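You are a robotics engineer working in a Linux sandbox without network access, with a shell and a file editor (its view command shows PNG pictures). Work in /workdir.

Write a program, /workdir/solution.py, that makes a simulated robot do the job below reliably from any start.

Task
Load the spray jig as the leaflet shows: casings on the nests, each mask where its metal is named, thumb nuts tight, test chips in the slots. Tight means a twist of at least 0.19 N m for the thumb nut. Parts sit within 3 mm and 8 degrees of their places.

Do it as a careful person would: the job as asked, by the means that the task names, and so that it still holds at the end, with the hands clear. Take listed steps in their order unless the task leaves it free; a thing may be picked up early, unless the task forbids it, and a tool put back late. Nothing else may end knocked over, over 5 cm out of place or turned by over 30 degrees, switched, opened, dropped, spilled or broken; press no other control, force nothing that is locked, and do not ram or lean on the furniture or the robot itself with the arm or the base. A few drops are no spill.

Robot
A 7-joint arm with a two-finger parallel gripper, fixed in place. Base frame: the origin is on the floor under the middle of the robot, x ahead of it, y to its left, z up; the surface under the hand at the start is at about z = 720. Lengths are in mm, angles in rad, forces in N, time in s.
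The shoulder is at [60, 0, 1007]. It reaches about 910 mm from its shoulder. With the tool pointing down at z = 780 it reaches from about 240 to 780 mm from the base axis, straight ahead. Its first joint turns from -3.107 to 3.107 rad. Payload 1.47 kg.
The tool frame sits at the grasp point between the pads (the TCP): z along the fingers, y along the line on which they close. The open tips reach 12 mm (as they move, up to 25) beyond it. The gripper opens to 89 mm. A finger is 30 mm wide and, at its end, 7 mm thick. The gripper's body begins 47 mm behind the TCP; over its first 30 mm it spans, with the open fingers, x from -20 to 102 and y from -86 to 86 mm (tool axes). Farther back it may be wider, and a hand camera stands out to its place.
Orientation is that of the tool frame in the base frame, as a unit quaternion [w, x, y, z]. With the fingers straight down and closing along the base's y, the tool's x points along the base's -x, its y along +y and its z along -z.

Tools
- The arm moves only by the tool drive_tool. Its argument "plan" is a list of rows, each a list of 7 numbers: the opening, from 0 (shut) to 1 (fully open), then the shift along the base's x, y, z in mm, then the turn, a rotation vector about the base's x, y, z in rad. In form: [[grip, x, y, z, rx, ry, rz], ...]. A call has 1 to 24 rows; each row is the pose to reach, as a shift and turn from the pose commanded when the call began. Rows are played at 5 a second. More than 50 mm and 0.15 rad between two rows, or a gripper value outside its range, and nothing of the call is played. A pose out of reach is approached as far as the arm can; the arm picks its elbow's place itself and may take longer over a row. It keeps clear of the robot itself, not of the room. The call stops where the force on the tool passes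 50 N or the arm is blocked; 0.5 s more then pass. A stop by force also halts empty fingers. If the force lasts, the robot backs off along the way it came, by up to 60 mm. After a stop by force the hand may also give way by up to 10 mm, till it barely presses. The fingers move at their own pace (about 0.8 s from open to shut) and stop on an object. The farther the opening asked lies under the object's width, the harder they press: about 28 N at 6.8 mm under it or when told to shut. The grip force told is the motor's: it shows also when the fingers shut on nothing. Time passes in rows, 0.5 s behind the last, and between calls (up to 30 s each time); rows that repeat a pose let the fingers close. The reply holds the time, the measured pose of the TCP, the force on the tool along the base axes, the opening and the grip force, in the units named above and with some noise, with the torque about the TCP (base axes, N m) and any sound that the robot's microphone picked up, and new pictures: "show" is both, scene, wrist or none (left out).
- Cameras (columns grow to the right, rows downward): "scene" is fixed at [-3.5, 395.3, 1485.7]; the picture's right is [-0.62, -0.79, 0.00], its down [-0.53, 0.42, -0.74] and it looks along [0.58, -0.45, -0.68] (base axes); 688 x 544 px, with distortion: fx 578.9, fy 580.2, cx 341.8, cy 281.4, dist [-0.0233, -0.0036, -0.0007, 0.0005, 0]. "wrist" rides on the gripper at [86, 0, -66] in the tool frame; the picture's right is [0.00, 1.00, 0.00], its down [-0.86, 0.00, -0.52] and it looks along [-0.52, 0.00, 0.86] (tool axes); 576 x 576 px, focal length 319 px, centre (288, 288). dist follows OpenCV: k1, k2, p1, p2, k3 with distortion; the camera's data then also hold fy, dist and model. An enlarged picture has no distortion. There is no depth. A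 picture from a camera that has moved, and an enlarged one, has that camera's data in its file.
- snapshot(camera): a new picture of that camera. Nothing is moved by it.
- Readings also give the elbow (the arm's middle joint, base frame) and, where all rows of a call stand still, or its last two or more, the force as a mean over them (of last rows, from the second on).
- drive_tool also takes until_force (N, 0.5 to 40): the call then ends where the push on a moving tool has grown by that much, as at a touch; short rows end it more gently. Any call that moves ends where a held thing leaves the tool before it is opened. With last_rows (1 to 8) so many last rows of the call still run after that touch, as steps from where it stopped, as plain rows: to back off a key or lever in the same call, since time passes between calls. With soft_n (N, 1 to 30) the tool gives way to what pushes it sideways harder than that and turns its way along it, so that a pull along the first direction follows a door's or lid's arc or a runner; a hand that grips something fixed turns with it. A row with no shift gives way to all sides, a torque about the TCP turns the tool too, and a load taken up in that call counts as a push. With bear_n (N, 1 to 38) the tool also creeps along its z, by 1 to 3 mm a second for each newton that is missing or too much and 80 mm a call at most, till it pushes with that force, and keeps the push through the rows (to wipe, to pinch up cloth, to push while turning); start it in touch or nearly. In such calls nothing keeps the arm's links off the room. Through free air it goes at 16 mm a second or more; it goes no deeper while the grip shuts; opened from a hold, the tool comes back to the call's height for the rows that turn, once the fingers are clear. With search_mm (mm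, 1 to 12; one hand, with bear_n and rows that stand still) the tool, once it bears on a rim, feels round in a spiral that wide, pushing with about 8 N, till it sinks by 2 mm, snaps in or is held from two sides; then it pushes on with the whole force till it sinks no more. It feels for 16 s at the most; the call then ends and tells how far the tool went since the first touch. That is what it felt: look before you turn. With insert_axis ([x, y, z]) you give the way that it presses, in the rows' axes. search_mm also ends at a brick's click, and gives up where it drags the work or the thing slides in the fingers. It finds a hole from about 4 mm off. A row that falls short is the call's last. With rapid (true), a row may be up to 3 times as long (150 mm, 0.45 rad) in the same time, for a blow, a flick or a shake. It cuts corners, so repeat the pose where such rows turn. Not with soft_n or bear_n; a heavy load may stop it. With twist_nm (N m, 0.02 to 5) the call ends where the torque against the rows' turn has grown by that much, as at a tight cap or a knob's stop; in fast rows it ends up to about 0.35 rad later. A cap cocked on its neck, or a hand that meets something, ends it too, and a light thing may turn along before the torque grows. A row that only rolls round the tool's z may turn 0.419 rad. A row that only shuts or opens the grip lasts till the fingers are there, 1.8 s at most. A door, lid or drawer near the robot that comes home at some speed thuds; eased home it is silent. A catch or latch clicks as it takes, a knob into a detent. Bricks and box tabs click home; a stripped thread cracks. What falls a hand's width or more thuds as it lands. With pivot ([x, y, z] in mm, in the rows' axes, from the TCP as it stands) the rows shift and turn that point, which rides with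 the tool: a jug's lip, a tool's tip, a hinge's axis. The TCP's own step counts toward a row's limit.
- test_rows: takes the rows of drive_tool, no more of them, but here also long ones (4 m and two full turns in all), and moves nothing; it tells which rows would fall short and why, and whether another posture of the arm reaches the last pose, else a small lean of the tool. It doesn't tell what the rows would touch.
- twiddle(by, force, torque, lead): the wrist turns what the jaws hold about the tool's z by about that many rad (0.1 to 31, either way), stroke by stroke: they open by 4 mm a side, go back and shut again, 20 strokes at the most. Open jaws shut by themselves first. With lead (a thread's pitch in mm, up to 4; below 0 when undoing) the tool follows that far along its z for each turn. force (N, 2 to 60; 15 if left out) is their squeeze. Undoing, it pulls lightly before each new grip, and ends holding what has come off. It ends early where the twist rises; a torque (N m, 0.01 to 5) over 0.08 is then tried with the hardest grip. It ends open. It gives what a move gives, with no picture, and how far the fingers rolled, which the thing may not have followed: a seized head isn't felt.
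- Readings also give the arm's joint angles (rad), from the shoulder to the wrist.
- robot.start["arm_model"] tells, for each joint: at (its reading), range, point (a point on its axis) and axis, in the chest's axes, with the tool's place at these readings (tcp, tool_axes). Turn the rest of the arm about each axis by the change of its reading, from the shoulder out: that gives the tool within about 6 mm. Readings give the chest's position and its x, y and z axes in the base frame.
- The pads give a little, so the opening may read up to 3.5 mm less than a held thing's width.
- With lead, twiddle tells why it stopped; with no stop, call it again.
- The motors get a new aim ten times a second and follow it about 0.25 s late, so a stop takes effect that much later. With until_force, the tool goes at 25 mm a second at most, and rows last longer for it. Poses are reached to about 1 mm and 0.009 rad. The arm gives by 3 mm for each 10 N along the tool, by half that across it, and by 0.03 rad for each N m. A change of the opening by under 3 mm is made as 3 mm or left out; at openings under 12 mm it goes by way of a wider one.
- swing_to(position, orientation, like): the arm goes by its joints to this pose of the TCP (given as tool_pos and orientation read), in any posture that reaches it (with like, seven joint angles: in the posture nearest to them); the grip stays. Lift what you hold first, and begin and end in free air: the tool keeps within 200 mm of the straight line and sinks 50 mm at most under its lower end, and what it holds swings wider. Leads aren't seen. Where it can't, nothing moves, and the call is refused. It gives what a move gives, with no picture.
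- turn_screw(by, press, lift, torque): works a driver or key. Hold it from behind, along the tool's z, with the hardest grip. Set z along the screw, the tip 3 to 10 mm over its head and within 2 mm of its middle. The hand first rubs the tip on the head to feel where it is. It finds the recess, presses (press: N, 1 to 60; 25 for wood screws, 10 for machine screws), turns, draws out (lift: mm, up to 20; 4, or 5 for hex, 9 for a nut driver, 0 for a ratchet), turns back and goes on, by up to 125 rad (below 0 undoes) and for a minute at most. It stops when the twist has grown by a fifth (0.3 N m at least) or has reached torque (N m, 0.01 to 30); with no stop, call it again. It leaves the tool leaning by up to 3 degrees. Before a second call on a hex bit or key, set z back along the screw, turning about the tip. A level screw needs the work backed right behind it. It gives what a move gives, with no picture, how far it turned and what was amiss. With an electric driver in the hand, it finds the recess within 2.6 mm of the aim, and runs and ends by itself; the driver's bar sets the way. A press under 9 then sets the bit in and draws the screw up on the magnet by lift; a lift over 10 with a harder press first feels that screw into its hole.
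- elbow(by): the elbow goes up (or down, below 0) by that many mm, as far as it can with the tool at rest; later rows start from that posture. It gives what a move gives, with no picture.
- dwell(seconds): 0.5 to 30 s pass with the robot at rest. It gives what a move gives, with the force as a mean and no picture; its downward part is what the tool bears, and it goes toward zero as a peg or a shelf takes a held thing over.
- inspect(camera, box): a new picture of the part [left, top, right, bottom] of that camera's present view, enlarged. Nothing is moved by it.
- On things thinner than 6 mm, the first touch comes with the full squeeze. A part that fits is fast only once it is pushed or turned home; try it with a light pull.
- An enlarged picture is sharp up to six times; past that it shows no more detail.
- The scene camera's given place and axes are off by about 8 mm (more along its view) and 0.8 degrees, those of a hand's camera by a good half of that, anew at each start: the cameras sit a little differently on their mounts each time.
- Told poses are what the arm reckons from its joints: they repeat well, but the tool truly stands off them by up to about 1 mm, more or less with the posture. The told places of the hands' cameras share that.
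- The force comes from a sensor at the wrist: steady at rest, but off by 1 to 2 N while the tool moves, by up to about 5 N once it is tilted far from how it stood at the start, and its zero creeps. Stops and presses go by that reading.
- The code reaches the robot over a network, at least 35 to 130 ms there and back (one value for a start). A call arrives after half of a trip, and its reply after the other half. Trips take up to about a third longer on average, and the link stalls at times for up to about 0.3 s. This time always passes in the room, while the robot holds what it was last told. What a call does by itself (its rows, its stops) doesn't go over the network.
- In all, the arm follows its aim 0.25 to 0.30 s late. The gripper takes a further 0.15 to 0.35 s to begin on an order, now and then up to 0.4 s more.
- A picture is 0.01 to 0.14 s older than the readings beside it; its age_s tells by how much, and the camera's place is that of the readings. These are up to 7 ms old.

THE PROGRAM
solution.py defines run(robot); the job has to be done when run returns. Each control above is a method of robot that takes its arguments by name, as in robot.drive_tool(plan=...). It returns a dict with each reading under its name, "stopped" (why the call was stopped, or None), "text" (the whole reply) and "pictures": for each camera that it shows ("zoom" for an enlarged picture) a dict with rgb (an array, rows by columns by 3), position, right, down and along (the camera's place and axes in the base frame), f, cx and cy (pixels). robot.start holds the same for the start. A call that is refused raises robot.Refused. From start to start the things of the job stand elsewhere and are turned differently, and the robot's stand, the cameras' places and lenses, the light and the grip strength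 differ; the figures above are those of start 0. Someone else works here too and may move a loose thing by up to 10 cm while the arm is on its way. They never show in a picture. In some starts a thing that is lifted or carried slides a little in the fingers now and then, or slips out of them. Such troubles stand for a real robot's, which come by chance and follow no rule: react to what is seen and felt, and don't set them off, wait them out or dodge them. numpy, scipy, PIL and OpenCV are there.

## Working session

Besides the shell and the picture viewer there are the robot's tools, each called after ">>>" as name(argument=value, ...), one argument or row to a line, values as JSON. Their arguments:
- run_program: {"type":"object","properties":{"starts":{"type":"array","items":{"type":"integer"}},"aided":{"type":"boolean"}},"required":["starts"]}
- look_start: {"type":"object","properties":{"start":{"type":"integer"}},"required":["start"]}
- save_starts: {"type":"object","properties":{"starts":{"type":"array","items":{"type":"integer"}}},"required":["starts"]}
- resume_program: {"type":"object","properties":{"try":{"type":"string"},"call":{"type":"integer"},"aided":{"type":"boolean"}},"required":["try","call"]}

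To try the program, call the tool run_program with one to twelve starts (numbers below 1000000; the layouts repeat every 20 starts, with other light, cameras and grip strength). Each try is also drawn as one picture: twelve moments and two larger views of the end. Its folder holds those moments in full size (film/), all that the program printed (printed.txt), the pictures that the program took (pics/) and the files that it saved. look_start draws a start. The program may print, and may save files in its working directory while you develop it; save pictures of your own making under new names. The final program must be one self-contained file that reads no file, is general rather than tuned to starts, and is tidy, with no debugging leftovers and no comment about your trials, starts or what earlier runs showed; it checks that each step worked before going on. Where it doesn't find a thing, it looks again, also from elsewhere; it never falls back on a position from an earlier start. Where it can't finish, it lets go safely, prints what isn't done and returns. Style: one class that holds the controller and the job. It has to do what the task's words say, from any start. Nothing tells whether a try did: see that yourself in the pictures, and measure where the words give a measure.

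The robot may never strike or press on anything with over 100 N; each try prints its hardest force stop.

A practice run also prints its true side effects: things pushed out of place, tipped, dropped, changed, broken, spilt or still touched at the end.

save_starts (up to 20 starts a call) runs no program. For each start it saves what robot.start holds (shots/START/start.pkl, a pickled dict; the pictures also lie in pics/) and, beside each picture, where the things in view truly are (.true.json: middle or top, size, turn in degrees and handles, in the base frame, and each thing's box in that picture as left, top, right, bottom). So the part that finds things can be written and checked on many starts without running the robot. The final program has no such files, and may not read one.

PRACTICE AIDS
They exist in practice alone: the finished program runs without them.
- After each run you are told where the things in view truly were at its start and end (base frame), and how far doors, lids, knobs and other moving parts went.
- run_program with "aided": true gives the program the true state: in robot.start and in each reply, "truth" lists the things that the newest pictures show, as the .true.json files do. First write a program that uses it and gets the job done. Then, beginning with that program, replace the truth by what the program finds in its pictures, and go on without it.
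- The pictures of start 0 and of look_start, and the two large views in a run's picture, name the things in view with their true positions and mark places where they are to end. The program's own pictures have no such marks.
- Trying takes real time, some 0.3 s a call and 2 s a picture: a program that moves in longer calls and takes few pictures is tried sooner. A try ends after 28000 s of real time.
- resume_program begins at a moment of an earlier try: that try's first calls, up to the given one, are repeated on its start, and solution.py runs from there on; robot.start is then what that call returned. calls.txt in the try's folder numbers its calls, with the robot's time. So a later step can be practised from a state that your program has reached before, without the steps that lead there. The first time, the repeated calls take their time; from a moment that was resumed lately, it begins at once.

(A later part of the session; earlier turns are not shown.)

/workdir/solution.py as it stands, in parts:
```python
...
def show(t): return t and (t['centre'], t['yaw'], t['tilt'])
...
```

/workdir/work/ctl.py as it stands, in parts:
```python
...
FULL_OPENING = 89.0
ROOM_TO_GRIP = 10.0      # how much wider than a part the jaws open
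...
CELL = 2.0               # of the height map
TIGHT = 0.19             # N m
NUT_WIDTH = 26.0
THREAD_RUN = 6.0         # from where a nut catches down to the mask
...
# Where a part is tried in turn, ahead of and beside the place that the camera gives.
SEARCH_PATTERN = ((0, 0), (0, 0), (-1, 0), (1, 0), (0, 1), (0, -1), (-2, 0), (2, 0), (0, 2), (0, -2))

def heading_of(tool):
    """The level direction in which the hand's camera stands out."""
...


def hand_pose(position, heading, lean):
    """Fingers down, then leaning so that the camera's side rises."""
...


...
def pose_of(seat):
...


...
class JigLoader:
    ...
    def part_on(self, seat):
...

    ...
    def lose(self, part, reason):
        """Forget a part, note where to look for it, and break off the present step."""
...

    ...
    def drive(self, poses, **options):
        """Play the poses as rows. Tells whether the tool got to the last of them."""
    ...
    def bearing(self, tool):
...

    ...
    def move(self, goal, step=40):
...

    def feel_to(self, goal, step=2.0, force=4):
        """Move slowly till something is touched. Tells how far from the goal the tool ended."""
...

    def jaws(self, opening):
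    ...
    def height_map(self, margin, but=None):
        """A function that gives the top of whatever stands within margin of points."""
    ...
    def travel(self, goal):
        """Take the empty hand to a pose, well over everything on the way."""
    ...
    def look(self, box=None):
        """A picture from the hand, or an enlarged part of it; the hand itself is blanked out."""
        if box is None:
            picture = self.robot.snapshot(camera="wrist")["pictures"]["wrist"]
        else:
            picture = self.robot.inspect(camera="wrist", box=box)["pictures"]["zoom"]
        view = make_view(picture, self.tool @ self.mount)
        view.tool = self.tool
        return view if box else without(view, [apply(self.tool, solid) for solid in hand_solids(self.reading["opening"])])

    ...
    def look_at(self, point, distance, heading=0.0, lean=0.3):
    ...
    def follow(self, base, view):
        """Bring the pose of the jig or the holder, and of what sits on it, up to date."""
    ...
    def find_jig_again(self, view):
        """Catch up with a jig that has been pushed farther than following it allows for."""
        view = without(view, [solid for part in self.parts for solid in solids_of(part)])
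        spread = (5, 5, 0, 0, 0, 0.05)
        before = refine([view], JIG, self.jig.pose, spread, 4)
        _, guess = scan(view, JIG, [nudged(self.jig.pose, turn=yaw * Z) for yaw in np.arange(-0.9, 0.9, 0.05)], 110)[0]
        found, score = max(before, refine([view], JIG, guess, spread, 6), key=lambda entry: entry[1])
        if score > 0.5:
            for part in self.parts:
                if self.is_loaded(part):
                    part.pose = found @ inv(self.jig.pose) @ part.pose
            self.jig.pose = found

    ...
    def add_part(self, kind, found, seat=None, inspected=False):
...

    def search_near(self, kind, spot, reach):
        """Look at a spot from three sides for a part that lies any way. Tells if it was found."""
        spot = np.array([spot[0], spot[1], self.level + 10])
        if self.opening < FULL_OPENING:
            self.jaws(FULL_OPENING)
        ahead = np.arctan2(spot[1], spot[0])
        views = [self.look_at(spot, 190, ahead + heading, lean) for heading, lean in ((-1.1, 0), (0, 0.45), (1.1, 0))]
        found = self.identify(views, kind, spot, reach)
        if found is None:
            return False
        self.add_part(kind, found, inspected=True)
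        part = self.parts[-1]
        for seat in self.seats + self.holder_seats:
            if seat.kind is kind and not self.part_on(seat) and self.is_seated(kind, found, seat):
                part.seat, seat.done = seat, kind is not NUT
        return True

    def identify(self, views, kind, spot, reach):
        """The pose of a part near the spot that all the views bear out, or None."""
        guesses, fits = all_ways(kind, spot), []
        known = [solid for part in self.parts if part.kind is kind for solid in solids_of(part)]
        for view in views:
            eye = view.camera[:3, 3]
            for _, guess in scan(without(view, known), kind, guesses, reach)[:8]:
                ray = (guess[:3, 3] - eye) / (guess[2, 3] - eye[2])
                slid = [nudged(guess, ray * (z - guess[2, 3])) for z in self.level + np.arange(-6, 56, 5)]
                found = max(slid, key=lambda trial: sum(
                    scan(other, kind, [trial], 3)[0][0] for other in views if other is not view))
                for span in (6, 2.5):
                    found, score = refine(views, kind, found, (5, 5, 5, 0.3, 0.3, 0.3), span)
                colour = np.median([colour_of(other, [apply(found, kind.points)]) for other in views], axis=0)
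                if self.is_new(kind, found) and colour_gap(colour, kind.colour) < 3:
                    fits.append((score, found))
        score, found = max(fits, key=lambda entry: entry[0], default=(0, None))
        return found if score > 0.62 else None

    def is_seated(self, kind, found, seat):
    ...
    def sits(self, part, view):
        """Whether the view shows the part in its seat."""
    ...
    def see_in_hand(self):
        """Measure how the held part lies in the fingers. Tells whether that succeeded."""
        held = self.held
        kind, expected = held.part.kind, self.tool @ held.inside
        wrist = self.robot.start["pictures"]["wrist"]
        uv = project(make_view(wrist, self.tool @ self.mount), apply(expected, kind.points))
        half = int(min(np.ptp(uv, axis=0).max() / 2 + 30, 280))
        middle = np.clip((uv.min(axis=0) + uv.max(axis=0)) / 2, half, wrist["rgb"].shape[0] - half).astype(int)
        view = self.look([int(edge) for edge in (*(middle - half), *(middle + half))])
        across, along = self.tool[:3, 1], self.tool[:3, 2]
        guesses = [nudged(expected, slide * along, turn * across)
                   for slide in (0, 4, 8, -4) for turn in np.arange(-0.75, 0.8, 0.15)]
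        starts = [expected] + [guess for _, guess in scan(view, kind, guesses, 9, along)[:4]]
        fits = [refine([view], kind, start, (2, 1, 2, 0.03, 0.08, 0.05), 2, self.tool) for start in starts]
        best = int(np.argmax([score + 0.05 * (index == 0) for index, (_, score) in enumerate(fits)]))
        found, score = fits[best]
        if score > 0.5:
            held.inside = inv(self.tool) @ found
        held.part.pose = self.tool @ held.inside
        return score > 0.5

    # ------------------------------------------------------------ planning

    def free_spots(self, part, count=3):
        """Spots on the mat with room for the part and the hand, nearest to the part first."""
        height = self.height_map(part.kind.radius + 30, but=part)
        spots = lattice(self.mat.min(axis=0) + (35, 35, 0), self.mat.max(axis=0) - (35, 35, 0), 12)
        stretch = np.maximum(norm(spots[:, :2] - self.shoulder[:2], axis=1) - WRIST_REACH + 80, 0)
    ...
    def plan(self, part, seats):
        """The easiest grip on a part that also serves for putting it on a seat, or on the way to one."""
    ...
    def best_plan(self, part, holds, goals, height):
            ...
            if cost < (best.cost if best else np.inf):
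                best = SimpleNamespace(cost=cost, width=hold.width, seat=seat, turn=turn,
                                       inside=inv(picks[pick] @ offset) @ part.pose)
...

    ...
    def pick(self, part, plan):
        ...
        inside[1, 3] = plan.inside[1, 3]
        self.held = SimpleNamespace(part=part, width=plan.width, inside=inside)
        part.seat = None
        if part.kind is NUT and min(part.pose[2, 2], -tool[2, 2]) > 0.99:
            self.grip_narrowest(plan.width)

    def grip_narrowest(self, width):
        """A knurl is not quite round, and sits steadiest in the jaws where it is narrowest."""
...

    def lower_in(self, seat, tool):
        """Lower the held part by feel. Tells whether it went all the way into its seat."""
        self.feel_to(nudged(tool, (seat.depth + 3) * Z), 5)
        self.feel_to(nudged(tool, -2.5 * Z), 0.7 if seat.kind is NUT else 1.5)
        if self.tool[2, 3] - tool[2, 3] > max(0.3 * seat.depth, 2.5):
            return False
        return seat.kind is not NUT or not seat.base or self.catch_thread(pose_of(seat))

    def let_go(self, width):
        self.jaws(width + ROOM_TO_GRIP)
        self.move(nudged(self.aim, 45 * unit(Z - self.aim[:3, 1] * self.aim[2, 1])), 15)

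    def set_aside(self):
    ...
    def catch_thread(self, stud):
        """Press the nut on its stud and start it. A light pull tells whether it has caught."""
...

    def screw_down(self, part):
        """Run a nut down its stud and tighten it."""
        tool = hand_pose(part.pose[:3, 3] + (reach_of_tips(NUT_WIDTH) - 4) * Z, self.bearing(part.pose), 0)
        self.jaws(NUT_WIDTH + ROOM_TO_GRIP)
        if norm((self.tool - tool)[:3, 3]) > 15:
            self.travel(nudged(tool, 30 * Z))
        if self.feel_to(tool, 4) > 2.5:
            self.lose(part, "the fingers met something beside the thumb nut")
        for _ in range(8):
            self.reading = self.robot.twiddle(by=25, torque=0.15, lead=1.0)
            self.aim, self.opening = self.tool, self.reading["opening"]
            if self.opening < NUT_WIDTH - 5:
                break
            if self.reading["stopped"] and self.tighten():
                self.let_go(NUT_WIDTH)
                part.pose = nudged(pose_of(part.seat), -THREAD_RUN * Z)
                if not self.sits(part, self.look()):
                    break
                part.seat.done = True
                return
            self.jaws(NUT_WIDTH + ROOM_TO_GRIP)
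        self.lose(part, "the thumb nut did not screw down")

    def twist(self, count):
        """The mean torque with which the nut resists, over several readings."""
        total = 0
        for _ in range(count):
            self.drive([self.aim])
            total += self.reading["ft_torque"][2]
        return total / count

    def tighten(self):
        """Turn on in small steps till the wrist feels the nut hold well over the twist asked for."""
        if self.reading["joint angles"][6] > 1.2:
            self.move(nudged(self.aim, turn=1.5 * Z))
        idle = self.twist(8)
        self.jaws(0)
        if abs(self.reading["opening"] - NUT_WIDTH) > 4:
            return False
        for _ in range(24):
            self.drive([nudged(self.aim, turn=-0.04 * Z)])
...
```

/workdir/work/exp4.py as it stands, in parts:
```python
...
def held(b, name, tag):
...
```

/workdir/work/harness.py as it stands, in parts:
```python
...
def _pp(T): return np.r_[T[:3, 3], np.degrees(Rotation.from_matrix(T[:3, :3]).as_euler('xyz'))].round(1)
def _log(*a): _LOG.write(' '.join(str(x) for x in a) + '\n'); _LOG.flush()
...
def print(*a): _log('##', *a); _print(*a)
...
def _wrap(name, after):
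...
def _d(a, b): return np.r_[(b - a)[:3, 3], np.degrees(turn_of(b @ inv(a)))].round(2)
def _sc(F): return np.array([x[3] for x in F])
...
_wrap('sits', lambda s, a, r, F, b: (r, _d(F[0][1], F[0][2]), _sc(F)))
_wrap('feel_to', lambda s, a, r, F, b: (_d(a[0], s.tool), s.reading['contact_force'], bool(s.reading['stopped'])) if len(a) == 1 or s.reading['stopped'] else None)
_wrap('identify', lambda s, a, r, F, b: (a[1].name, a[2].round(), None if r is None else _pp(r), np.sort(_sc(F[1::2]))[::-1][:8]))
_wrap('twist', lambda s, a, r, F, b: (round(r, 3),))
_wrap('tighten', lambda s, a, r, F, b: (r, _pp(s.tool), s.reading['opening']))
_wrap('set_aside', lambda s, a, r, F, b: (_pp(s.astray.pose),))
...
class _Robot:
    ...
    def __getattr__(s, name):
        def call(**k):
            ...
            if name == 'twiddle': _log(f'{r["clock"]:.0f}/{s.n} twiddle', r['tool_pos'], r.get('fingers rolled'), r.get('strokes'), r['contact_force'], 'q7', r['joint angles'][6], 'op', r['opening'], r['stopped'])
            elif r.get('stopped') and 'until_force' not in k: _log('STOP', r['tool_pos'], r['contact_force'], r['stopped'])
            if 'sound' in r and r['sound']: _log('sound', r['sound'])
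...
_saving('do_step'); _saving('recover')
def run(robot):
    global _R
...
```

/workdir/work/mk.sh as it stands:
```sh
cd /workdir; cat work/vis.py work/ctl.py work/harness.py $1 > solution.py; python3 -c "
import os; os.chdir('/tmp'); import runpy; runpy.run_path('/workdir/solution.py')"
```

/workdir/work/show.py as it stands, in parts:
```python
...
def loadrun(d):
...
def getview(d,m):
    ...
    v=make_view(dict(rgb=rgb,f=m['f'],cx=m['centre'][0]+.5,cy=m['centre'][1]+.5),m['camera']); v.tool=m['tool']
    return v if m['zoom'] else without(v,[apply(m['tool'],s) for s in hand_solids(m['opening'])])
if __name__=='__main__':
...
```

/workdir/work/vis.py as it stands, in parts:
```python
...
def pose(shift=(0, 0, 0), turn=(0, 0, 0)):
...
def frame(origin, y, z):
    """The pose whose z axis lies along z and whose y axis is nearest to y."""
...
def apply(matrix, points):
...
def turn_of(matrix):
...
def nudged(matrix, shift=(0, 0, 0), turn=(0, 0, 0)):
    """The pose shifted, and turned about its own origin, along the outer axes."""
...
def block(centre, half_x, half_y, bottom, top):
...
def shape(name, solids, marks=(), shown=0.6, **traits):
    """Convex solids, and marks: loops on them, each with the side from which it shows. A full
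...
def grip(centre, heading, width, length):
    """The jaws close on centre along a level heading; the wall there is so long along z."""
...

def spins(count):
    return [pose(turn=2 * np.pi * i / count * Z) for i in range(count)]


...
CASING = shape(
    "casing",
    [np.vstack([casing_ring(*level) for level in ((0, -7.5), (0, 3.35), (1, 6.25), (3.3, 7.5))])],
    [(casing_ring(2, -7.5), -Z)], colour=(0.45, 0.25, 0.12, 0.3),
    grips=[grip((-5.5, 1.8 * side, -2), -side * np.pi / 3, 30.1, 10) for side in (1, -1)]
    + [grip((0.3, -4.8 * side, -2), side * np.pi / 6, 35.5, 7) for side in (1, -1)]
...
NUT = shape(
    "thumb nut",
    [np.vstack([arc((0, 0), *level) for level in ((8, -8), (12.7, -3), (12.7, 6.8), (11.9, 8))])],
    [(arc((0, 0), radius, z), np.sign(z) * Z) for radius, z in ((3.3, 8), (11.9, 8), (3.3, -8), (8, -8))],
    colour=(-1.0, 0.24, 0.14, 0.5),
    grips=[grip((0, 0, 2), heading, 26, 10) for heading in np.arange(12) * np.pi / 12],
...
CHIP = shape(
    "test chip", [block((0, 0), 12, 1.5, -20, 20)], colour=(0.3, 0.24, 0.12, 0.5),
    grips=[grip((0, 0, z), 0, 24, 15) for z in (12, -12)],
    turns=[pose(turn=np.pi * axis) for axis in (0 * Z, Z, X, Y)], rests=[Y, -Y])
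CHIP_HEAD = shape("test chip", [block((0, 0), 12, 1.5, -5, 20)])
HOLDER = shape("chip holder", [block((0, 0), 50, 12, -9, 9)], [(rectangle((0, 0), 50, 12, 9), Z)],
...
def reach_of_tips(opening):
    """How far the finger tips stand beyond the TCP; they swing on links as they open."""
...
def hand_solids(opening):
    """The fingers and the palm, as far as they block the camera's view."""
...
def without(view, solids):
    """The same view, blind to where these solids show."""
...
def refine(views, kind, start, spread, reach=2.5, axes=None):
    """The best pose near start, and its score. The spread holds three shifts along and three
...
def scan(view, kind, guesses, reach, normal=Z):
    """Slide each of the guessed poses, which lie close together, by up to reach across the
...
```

```bash
cd /workdir; cat > work/t5.py <<'E'
from show import *
def dd(a,b,T): return np.r_[T[:3,:3].T@(b-a)[:3,3], np.degrees(T[:3,:3].T@turn_of(b@inv(a)))]
D=[]
for st in (1,6,10,11):
    d=f'runs/018_start{st}'; M,F=loadrun(d); last=-99
    for n,m in M.items():
        if not m['zoom']: continue
        f=[x for x in F if n in x[4]]; new=n-last>14; last=n
        if not new or f[0][0] not in ('thumb nut','test chip') or n in (3804,3702,3814,2442): continue
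        v=getview(d,m); T=m['tool']; D.append((f[0][0],f[0][1],without(v,[apply(T,s) for s in hand_solids(m['opening']-2)]),T))
def ev(kind,sp=(2,1,2,0,.08,0)):
    R=[]
    for name,ex,v,T in D:
        if name==kind.name:
            r,sc=refine([v],kind,ex,sp,2,T@pose((0,0,18))); R.append([*dd(ex,r,T)[[0,1,2,4]],sc])
    return np.mean(R,0),np.std(R,0)
for r,t,h,c in ((12.7,11.9,3.3,6.8),(12.5,11.9,3.3,6.8),(12.7,11.6,3.3,6.8),(12.5,11.7,3.3,6.8),(12.5,11.7,3.25,7.2),(12.4,11.6,3.25,7.0),(12.6,11.6,3.2,7.2),(12.5,11.5,3.25,7.)):
    k=shape("thumb nut",[np.vstack([arc((0, 0), *level) for level in ((8, -8), (r, -3), (r, c), (t, 8))])],[(arc((0, 0), radius, z), np.sign(z) * Z) for radius, z in ((h, 8), (t, 8), (h, -8), (8, -8))])
    print(r,t,h,c,*ev(k))
for c in (0,0.3,0.5,0.7,0.9):
    k=shape("test chip",[np.vstack([block((0,0),12-c,1.5-c,-20,20),block((0,0),12,1.5-c,-20+c,20-c),block((0,0),12-c,1.5,-20+c,20-c)])])
    print(c,*ev(k),*ev(k,(0,1,2,0,.08,0)))
E
python3 work/t5.py
```

```text
12.7 11.9 3.3 6.8 [-1.59  0.    0.97 -1.18  0.99] [0.54 0.26 0.38 0.51 0.01]
12.5 11.9 3.3 6.8 [-0.82  0.01  0.36 -0.69  0.99] [0.51 0.26 0.36 0.46 0.01]
12.7 11.6 3.3 6.8 [-1.52  0.    0.75 -2.58  0.98] [0.56 0.25 0.38 0.53 0.01]
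12.5 11.7 3.3 6.8 [-0.72  0.01  0.17 -1.56  0.98] [0.54 0.25 0.36 0.52 0.01]
12.5 11.7 3.25 7.2 [-0.77  0.01  0.21 -1.61  0.98] [0.51 0.25 0.34 0.52 0.01]
12.4 11.6 3.25 7.0 [-0.28  0.01 -0.24 -1.78  0.98] [0.47 0.24 0.31 0.51 0.01]
12.6 11.6 3.2 7.2 [-1.18  0.02  0.52 -2.23  0.98] [0.49 0.26 0.31 0.47 0.01]
12.5 11.5 3.25 7.0 [-0.68  0.01  0.03 -2.53  0.98] [0.46 0.24 0.32 0.49 0.01]
0 [ 0.36 -0.16 -1.14 -1.83  0.9 ] [0.47 0.21 0.69 1.2  0.01] [-0.27 -0.12 -0.5  -1.39  0.91] [0.18 0.17 0.29 0.91 0.02]
0.3 [ 0.53 -0.16 -1.36 -1.19  0.9 ] [0.49 0.21 0.72 1.23 0.01] [-0.14 -0.12 -0.68 -0.72  0.91] [0.18 0.17 0.29 0.93 0.02]
0.5 [ 0.64 -0.15 -1.49 -0.75  0.9 ] [0.48 0.21 0.71 1.23 0.01] [-0.05 -0.11 -0.8  -0.25  0.91] [0.18 0.17 0.3  0.94 0.01]
0.7 [ 0.76 -0.15 -1.63 -0.3   0.91] [0.48 0.21 0.7  1.23 0.01] [ 0.04 -0.11 -0.91  0.22  0.91] [0.19 0.17 0.3  0.96 0.01]
0.9 [ 0.86 -0.15 -1.75  0.17  0.9 ] [0.48 0.2  0.7  1.25 0.02] [ 0.14 -0.12 -1.01  0.7   0.91] [0.19 0.17 0.31 0.96 0.01]
```

```bash
cd /workdir; python3 - <<'E'
p='work/vis.py'; s=open(p).read()
def sub(a,b):
    global s
    assert s.count(a)==1,(s.count(a),a); s=s.replace(a,b)
def between(a,b,new):
    global s
    i=s.index(a); j=s.index(b,i); s=s[:i]+new+s[j:]
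sub("((8, -8), (12.7, -3), (12.7, 6.8), (11.9, 8))","((8, -8), (12.35, -3), (12.35, 7), (11.9, 8))")
sub('''    "test chip", [block((0, 0), 12, 1.5, -20, 20)], colour''','''    "test chip", [chip_solid(-20)], colour''')
sub('''CHIP_HEAD = shape("test chip", [block((0, 0), 12, 1.5, -5, 20)])''','''CHIP_HEAD = shape("test chip", [chip_solid(-5.5)])''')
sub('''def spins(count):''','''def chip_solid(bottom):
    """A chip, from the height bottom up; its edges are bevelled."""
    return np.vstack([block((0, 0), 11.4, 0.9, bottom, 20), block((0, 0), 12, 0.9, bottom + 0.6, 19.4),
                      block((0, 0), 11.4, 1.5, bottom + 0.6, 19.4)])


def spins(count):''')
open(p,'w').write(s)

p='work/ctl.py'; s=open(p).read()
sub('''        return view if box else without(view, [apply(self.tool, solid) for solid in hand_solids(self.reading["opening"])])''',
'''        hand = hand_solids(self.reading["opening"] - 2)
        return without(view, [apply(self.tool, solid) for solid in hand])''')
between('''        across, along = self.tool[:3, 1], self.tool[:3, 2]''','''        if score > 0.5:
            held.inside''','''        across, along = self.tool[:3, 1], self.tool[:3, 2]
        guesses = [nudged(expected, slide * along, turn * across)
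                   for slide in (0, 4, 8, -4) for turn in np.arange(-0.75, 0.8, 0.15)]
        starts = [expected] + [guess for _, guess in scan(view, kind, guesses, 9, along)[:4]]
        # Flat edges lie flush with the pads; other parts may rock a little.
        spread = np.array([2, 1, 2, 0, 0.08, 0] if kind is CHIP else [2, 1, 2, 0.03, 0.08, 0.05])
        axes = frame(apply(expected, held.centre), across, across * across[2] - Z)
        fits = [refine([view], kind, start, spread, 2, axes) for start in starts]
        best = int(np.argmax([score + 0.05 * (index == 0) for index, (_, score) in enumerate(fits)]))
        found, score = fits[best]
        # A small part's size tells little of its distance, so a small level shift is not believed.
        shift = apply(inv(axes) @ found, held.centre)[0]
        if kind in (NUT, CHIP) and abs(shift) < 2.5:
            ray = found[:3, 3] - view.camera[:3, 3]
            start = nudged(found, -shift * ray / (ray @ axes[:3, 0]))
            axes[:3, 3] = apply(start, held.centre)
            found, _ = refine([view], kind, start, spread * (0, 1, 1, 1, 1, 1), 1.5, axes)
''')
sub("if kind in (NUT, CHIP) and abs(shift) < 2.5:","if kind.radius < 25 and kind is not CASING and abs(shift) < 2.5:")
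sub("kind.radius < 25 and kind is not CASING","(kind is NUT or kind is CHIP)")
sub("best = SimpleNamespace(cost=cost, width=hold.width, seat=seat, turn=turn,","best = SimpleNamespace(cost=cost, width=hold.width, centre=hold.centre, seat=seat, turn=turn,")
sub('''        self.held = SimpleNamespace(part=part, width=plan.width, inside=inside)
        part.seat = None
        if part.kind is NUT and min(part.pose[2, 2], -tool[2, 2]) > 0.99:
            self.grip_narrowest(plan.width)
''','''        self.held = SimpleNamespace(part=part, width=plan.width, centre=plan.centre, inside=inside)
        part.seat = None
        if part.kind is NUT and min(part.pose[2, 2], -tool[2, 2]) > 0.99:
            self.grip_narrowest(plan.width)
        if self.feel_to(nudged(self.aim, 8 * Z), force=9) > 5 and self.reading["stopped"]:
            self.held = None
            self.lose(part, f"the {part.kind.name} is stuck")
''')
between('''    def search_near(''','''    def identify(''','''    def search_near(self, kind, spot, reach):
        """Look at a spot from three sides for a part that lies any way. Tells if it was found."""
        spot = np.array([spot[0], spot[1], self.level + 10])
        if self.opening < FULL_OPENING:
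            self.jaws(FULL_OPENING)
        ahead = np.arctan2(spot[1], spot[0])
        views = [self.look_at(spot, 190, ahead + heading, lean)
                 for heading, lean in ((-1.1, 0), (1.1, 0), (0, 0.45))]
        self.follow(self.jig, views[-1])
        for seat in self.seats + self.holder_seats:
            if seat.kind is kind and not self.part_on(seat) and norm(pose_of(seat)[:2, 3] - spot[:2]) < reach:
                start = nudged(pose_of(seat), -THREAD_RUN / 2 * (kind is NUT) * Z)
                found, score = refine(views, CHIP_HEAD if kind is CHIP else kind, start,
                                      (3, 3, 3, 0.1, 0.1, 0.1), 4)
                if score > 0.7 and self.is_seated(kind, found, seat):
                    self.add_part(kind, found, seat)
                    seat.done = kind is not NUT
                    return True
        found = self.identify(views, kind, spot, reach)
        if found is not None:
            self.add_part(kind, self.laid_to_rest(views, kind, found), inspected=True)
        return found is not None

    def laid_to_rest(self, views, kind, found):
        """The pose made level, if the part lies just about level on what is under it."""
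        down = max((*kind.rests, Z, -Z), key=lambda down: -found[2, :3] @ down)
        level = nudged(found, turn=np.cross(found[:3, :3] @ down, -Z))
        points = apply(level, kind.points)
        gap = points[:, 2].min() - self.height_map(0)(level[:3, 3])
        if -found[2, :3] @ down < np.cos(0.25) or abs(gap) > 3.5:
            return found
        level, score = refine(views, kind, nudged(level, -gap * Z), (3, 3, 0, 0, 0, 0.1), 2)
        return level if score > refine(views, kind, found, (1, 1, 0, 0, 0, 0.01), 1)[1] - 0.12 else found

''')
between('''    def lower_in(''','''    def let_go(''','''    def lower_in(self, seat, tool):
        """Lower the held part by feel. Tells whether it went all the way into its seat."""
        home = tool[2, 3] + max(0.25 * seat.depth, 2.5)
        self.feel_to(nudged(tool, (seat.depth + 3) * Z), 5)
        self.feel_to(nudged(tool, -2.5 * Z), 0.7 if seat.kind is NUT else 1.5)
        if home < self.tool[2, 3] < tool[2, 3] + seat.depth - 1.5:
            self.drive([self.aim] * 8, soft_n=1, bear_n=8)
        if self.tool[2, 3] > home:
            return False
        return seat.kind is not NUT or not seat.base or self.catch_thread(pose_of(seat))

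''')
between('''    def screw_down(''','''def run(robot):''','''    def screw_down(self, part):
        """Run a nut down its stud and tighten it."""
        height = pose_of(part.seat)[2, 3] - THREAD_RUN + reach_of_tips(NUT_WIDTH)
        tool = hand_pose((*part.pose[:2, 3], height), self.bearing(part.pose), 0)
        self.jaws(NUT_WIDTH + ROOM_TO_GRIP)
        if norm((self.tool - tool)[:2, 3]) > 15 or self.tool[2, 3] > height + 20:
            self.travel(nudged(tool, 30 * Z))
            self.feel_to(tool, 4)
            if self.reading["stopped"]:
                self.lose(part, "the fingers met something beside the thumb nut")
        twists = list(FINAL_TWISTS)
        for _ in range(4 + len(twists)):
            self.move(hand_pose(tool[:3, 3], heading_of(self.aim), 0), 5)
            self.reading = self.robot.twiddle(by=25, torque=0.15, lead=1.0)
            self.aim, self.opening = self.tool, self.reading["opening"]
            if self.opening < NUT_WIDTH - 5 or not twists:
                break
            if self.reading["stopped"]:
                self.move(nudged(tool, (self.aim - tool)[:3, 3] * (1, 1, 0)), 5)
                if self.tighten(twists.pop(0)):
                    self.let_go(NUT_WIDTH)
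                    part.pose = nudged(pose_of(part.seat), -THREAD_RUN * Z)
                    part.seat.done = self.sits(part, self.look())
                    break
        if not part.seat.done:
            self.lose(part, "the thumb nut did not screw down")

    def tighten(self, twist):
        """Turn the nut on slowly with the hardest grip. Tells whether it resisted with this
        twist twice, each time from a fresh grip."""
        for _ in range(2):
            self.jaws(0)
            gripped = abs(self.reading["opening"] - NUT_WIDTH) < 4
            if gripped:
                self.drive([nudged(self.aim, turn=-0.04 * row * Z) for row in range(1, 21)], twist_nm=twist)
            resisted = gripped and "twist" in (self.reading["stopped"] or "")
            self.jaws(NUT_WIDTH + ROOM_TO_GRIP)
            if not resisted:
                return False
        return True


''')
sub("TIGHT = 0.19             # N m\n","FINAL_TWISTS = (0.33, 0.3, 0.27)     # N m, well over the 0.19 asked for; the lower ones for a weak grip\n")
sub("SEARCH_PATTERN = ((0, 0), (0, 0), (-1, 0), (1, 0), (0, 1), (0, -1), (-2, 0), (2, 0), (0, 2), (0, -2))","SEARCH_PATTERN = ((0, 0), (1, 0), (-1, 0), (0, 1), (0, -1), (2, 0), (-2, 0), (3, 0), (-3, 0), (0, 0))")
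open(p,'w').write(s)
p='work/harness.py'; s=open(p).read()
sub("_wrap('twist', lambda s, a, r, F, b: (round(r, 3),))\n","""_wrap('lower_in', lambda s, a, r, F, b: (r, _d(a[1], s.tool)[:3], s.reading['contact_force']))
_wrap('laid_to_rest', lambda s, a, r, F, b: (_pp(r), _sc(F)))
_wrap('search_near', lambda s, a, r, F, b: (a[0].name, r, r and (_pp(s.parts[-1].pose), s.parts[-1].seat is not None)))
""")
sub("_wrap('feel_to', lambda s, a, r, F, b: (_d(a[0], s.tool), s.reading['contact_force'], bool(s.reading['stopped'])) if len(a) == 1 or s.reading['stopped'] else None)","_wrap('feel_to', lambda s, a, r, F, b: (_d(a[0], s.tool)[:3], s.reading['contact_force']) if s.reading['stopped'] else None)")
sub("            elif r.get('stopped') and","            elif 'twist_nm' in k: _log('  twist', k['twist_nm'], r['opening'], r['gripper_force'], r['ft_torque'][2], (r['stopped'] or '')[:70])\n            elif r.get('stopped') and")
open(p,'w').write(s)
p='work/show.py'; s=open(p).read()
sub("v if m['zoom'] else without(v,[apply(m['tool'],s) for s in hand_solids(m['opening'])])","without(v,[apply(m['tool'],s) for s in hand_solids(m['opening']-2)])")
open(p,'w').write(s)
E
grep -o "stopped in row [0-9]*: .*" runs/019_start10/printed.txt | head -2; grep -n "def run\b\|def run(" work/ctl.py; cat > work/exp11.py <<'E'
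def run(robot):
    robot.drive_tool(plan=[[0, 0, 0, 0, 0, 0, 0]]*2)
    print(robot.drive_tool(plan=[[0, 0, 0, 0, 0, 0, -0.04 * (i + 1)] for i in range(20)], twist_nm=0.33)['stopped'])
E
cp work/exp11.py solution.py
```

```text
stopped in row 2:  nut 768.0 -139.0 jig ([625.0, -105.0], -90.0)
stopped in row 2:  nut 768.0 -140.0 jig ([625.0, -105.0], -90.0)
68:    def run(self):
942:def run(robot):
```

>>> resume_program(
  try="018_start10",
  call=276,
)

```text
start 10: the program ran to its end; ended at 546 s after 2 calls; force stops 0; side effects: spray nut0 is still touched; picture: runs/020_start10/film.png
truly, at the start (base frame, mm): white casing middle [725.0, 290.0, 735.0], turned -82.0 degrees; white casing middle [725.0, 220.0, 735.0], turned -100.0 degrees; white casing middle [655.0, 290.0, 735.0], turned -87.0 degrees; white casing middle [655.0, 220.0, 735.0], turned 82.0 degrees; white casing middle [585.0, 290.0, 735.0], turned 95.0 degrees; white casing middle [585.0, 220.0, 735.0], turned 86.0 degrees; brass spray mask middle [665.0, -402.0, 739.0], turned -88.0 degrees; steel spray mask middle [665.0, -487.0, 739.0], turned -92.0 degrees; copper spray mask middle [665.0, -317.0, 739.0], turned -89.0 degrees; test chip middle [510.0, 280.0, 751.0], turned -90.0 degrees; test chip middle [510.0, 230.0, 751.0], turned -90.0 degrees; thumb nut middle [540.0, -315.0, 736.0], turned -90.0 degrees; thumb nut middle [540.0, -377.0, 736.0], turned -90.0 degrees; thumb nut middle [540.0, -439.0, 736.0], turned -90.0 degrees; spray jig middle [625.0, -105.0, 747.0], turned -90.0 degrees; spray jig board middle [625.0, -95.0, 733.0], turned -90.0 degrees
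truly, at the end (base frame, mm): white casing middle [658.0, -105.0, 750.0], turned -90.0 degrees; white casing middle [658.0, -20.0, 750.0], turned -90.0 degrees; white casing middle [658.0, -190.0, 750.0], turned -90.0 degrees; white casing middle [602.0, -20.0, 750.0], turned 90.0 degrees; white casing middle [603.0, -105.0, 750.0], turned 90.0 degrees; white casing middle [602.0, -190.0, 750.0], turned 90.0 degrees; brass spray mask middle [630.0, -20.0, 749.0], turned -90.0 degrees; steel spray mask middle [630.0, -105.0, 749.0], turned -90.0 degrees; copper spray mask middle [630.0, -190.0, 749.0], turned -91.0 degrees; test chip middle [510.0, 280.0, 751.0], turned -90.0 degrees; test chip middle [510.0, 230.0, 751.0], turned -90.0 degrees; thumb nut middle [630.0, -190.0, 768.0], turned -163.0 degrees; thumb nut middle [540.0, -377.0, 736.0], turned -90.0 degrees; thumb nut middle [540.0, -439.0, 736.0], turned -90.0 degrees; spray jig middle [625.0, -105.0, 747.0], turned -90.0 degrees; spray jig board middle [625.0, -95.0, 733.0], turned -90.0 degrees
stopped in row 11: the torque grew by the amount asked; the commanded pose is now the measured one
```

```bash
cd /workdir; sed -i 's/resisted = gripped and "twist" in/resisted = gripped and "torque" in/; s/FINAL_TWISTS = (0.33, 0.3, 0.27) /FINAL_TWISTS = (0.34, 0.32, 0.3) /' work/ctl.py; cat > work/h_verify.py <<'E'
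def HOOK(j):
    f = j.tighten
    def g(t):
        r = f(t)
        if r:
            idle = np.mean([j.drive([j.aim]) and j.reading['ft_torque'][2] for _ in range(3)]); j.jaws(0); v = []
            for _ in range(3): j.drive([nudged(j.aim, turn=-0.025 * Z)]); v.append(j.reading['ft_torque'][2] - idle)
            _log('  verify', np.array(v), j.reading['opening']); j.jaws(36)
        return r
    j.tighten = g
E
sh work/mk.sh work/h_verify.py
```

```text
(no output)
```

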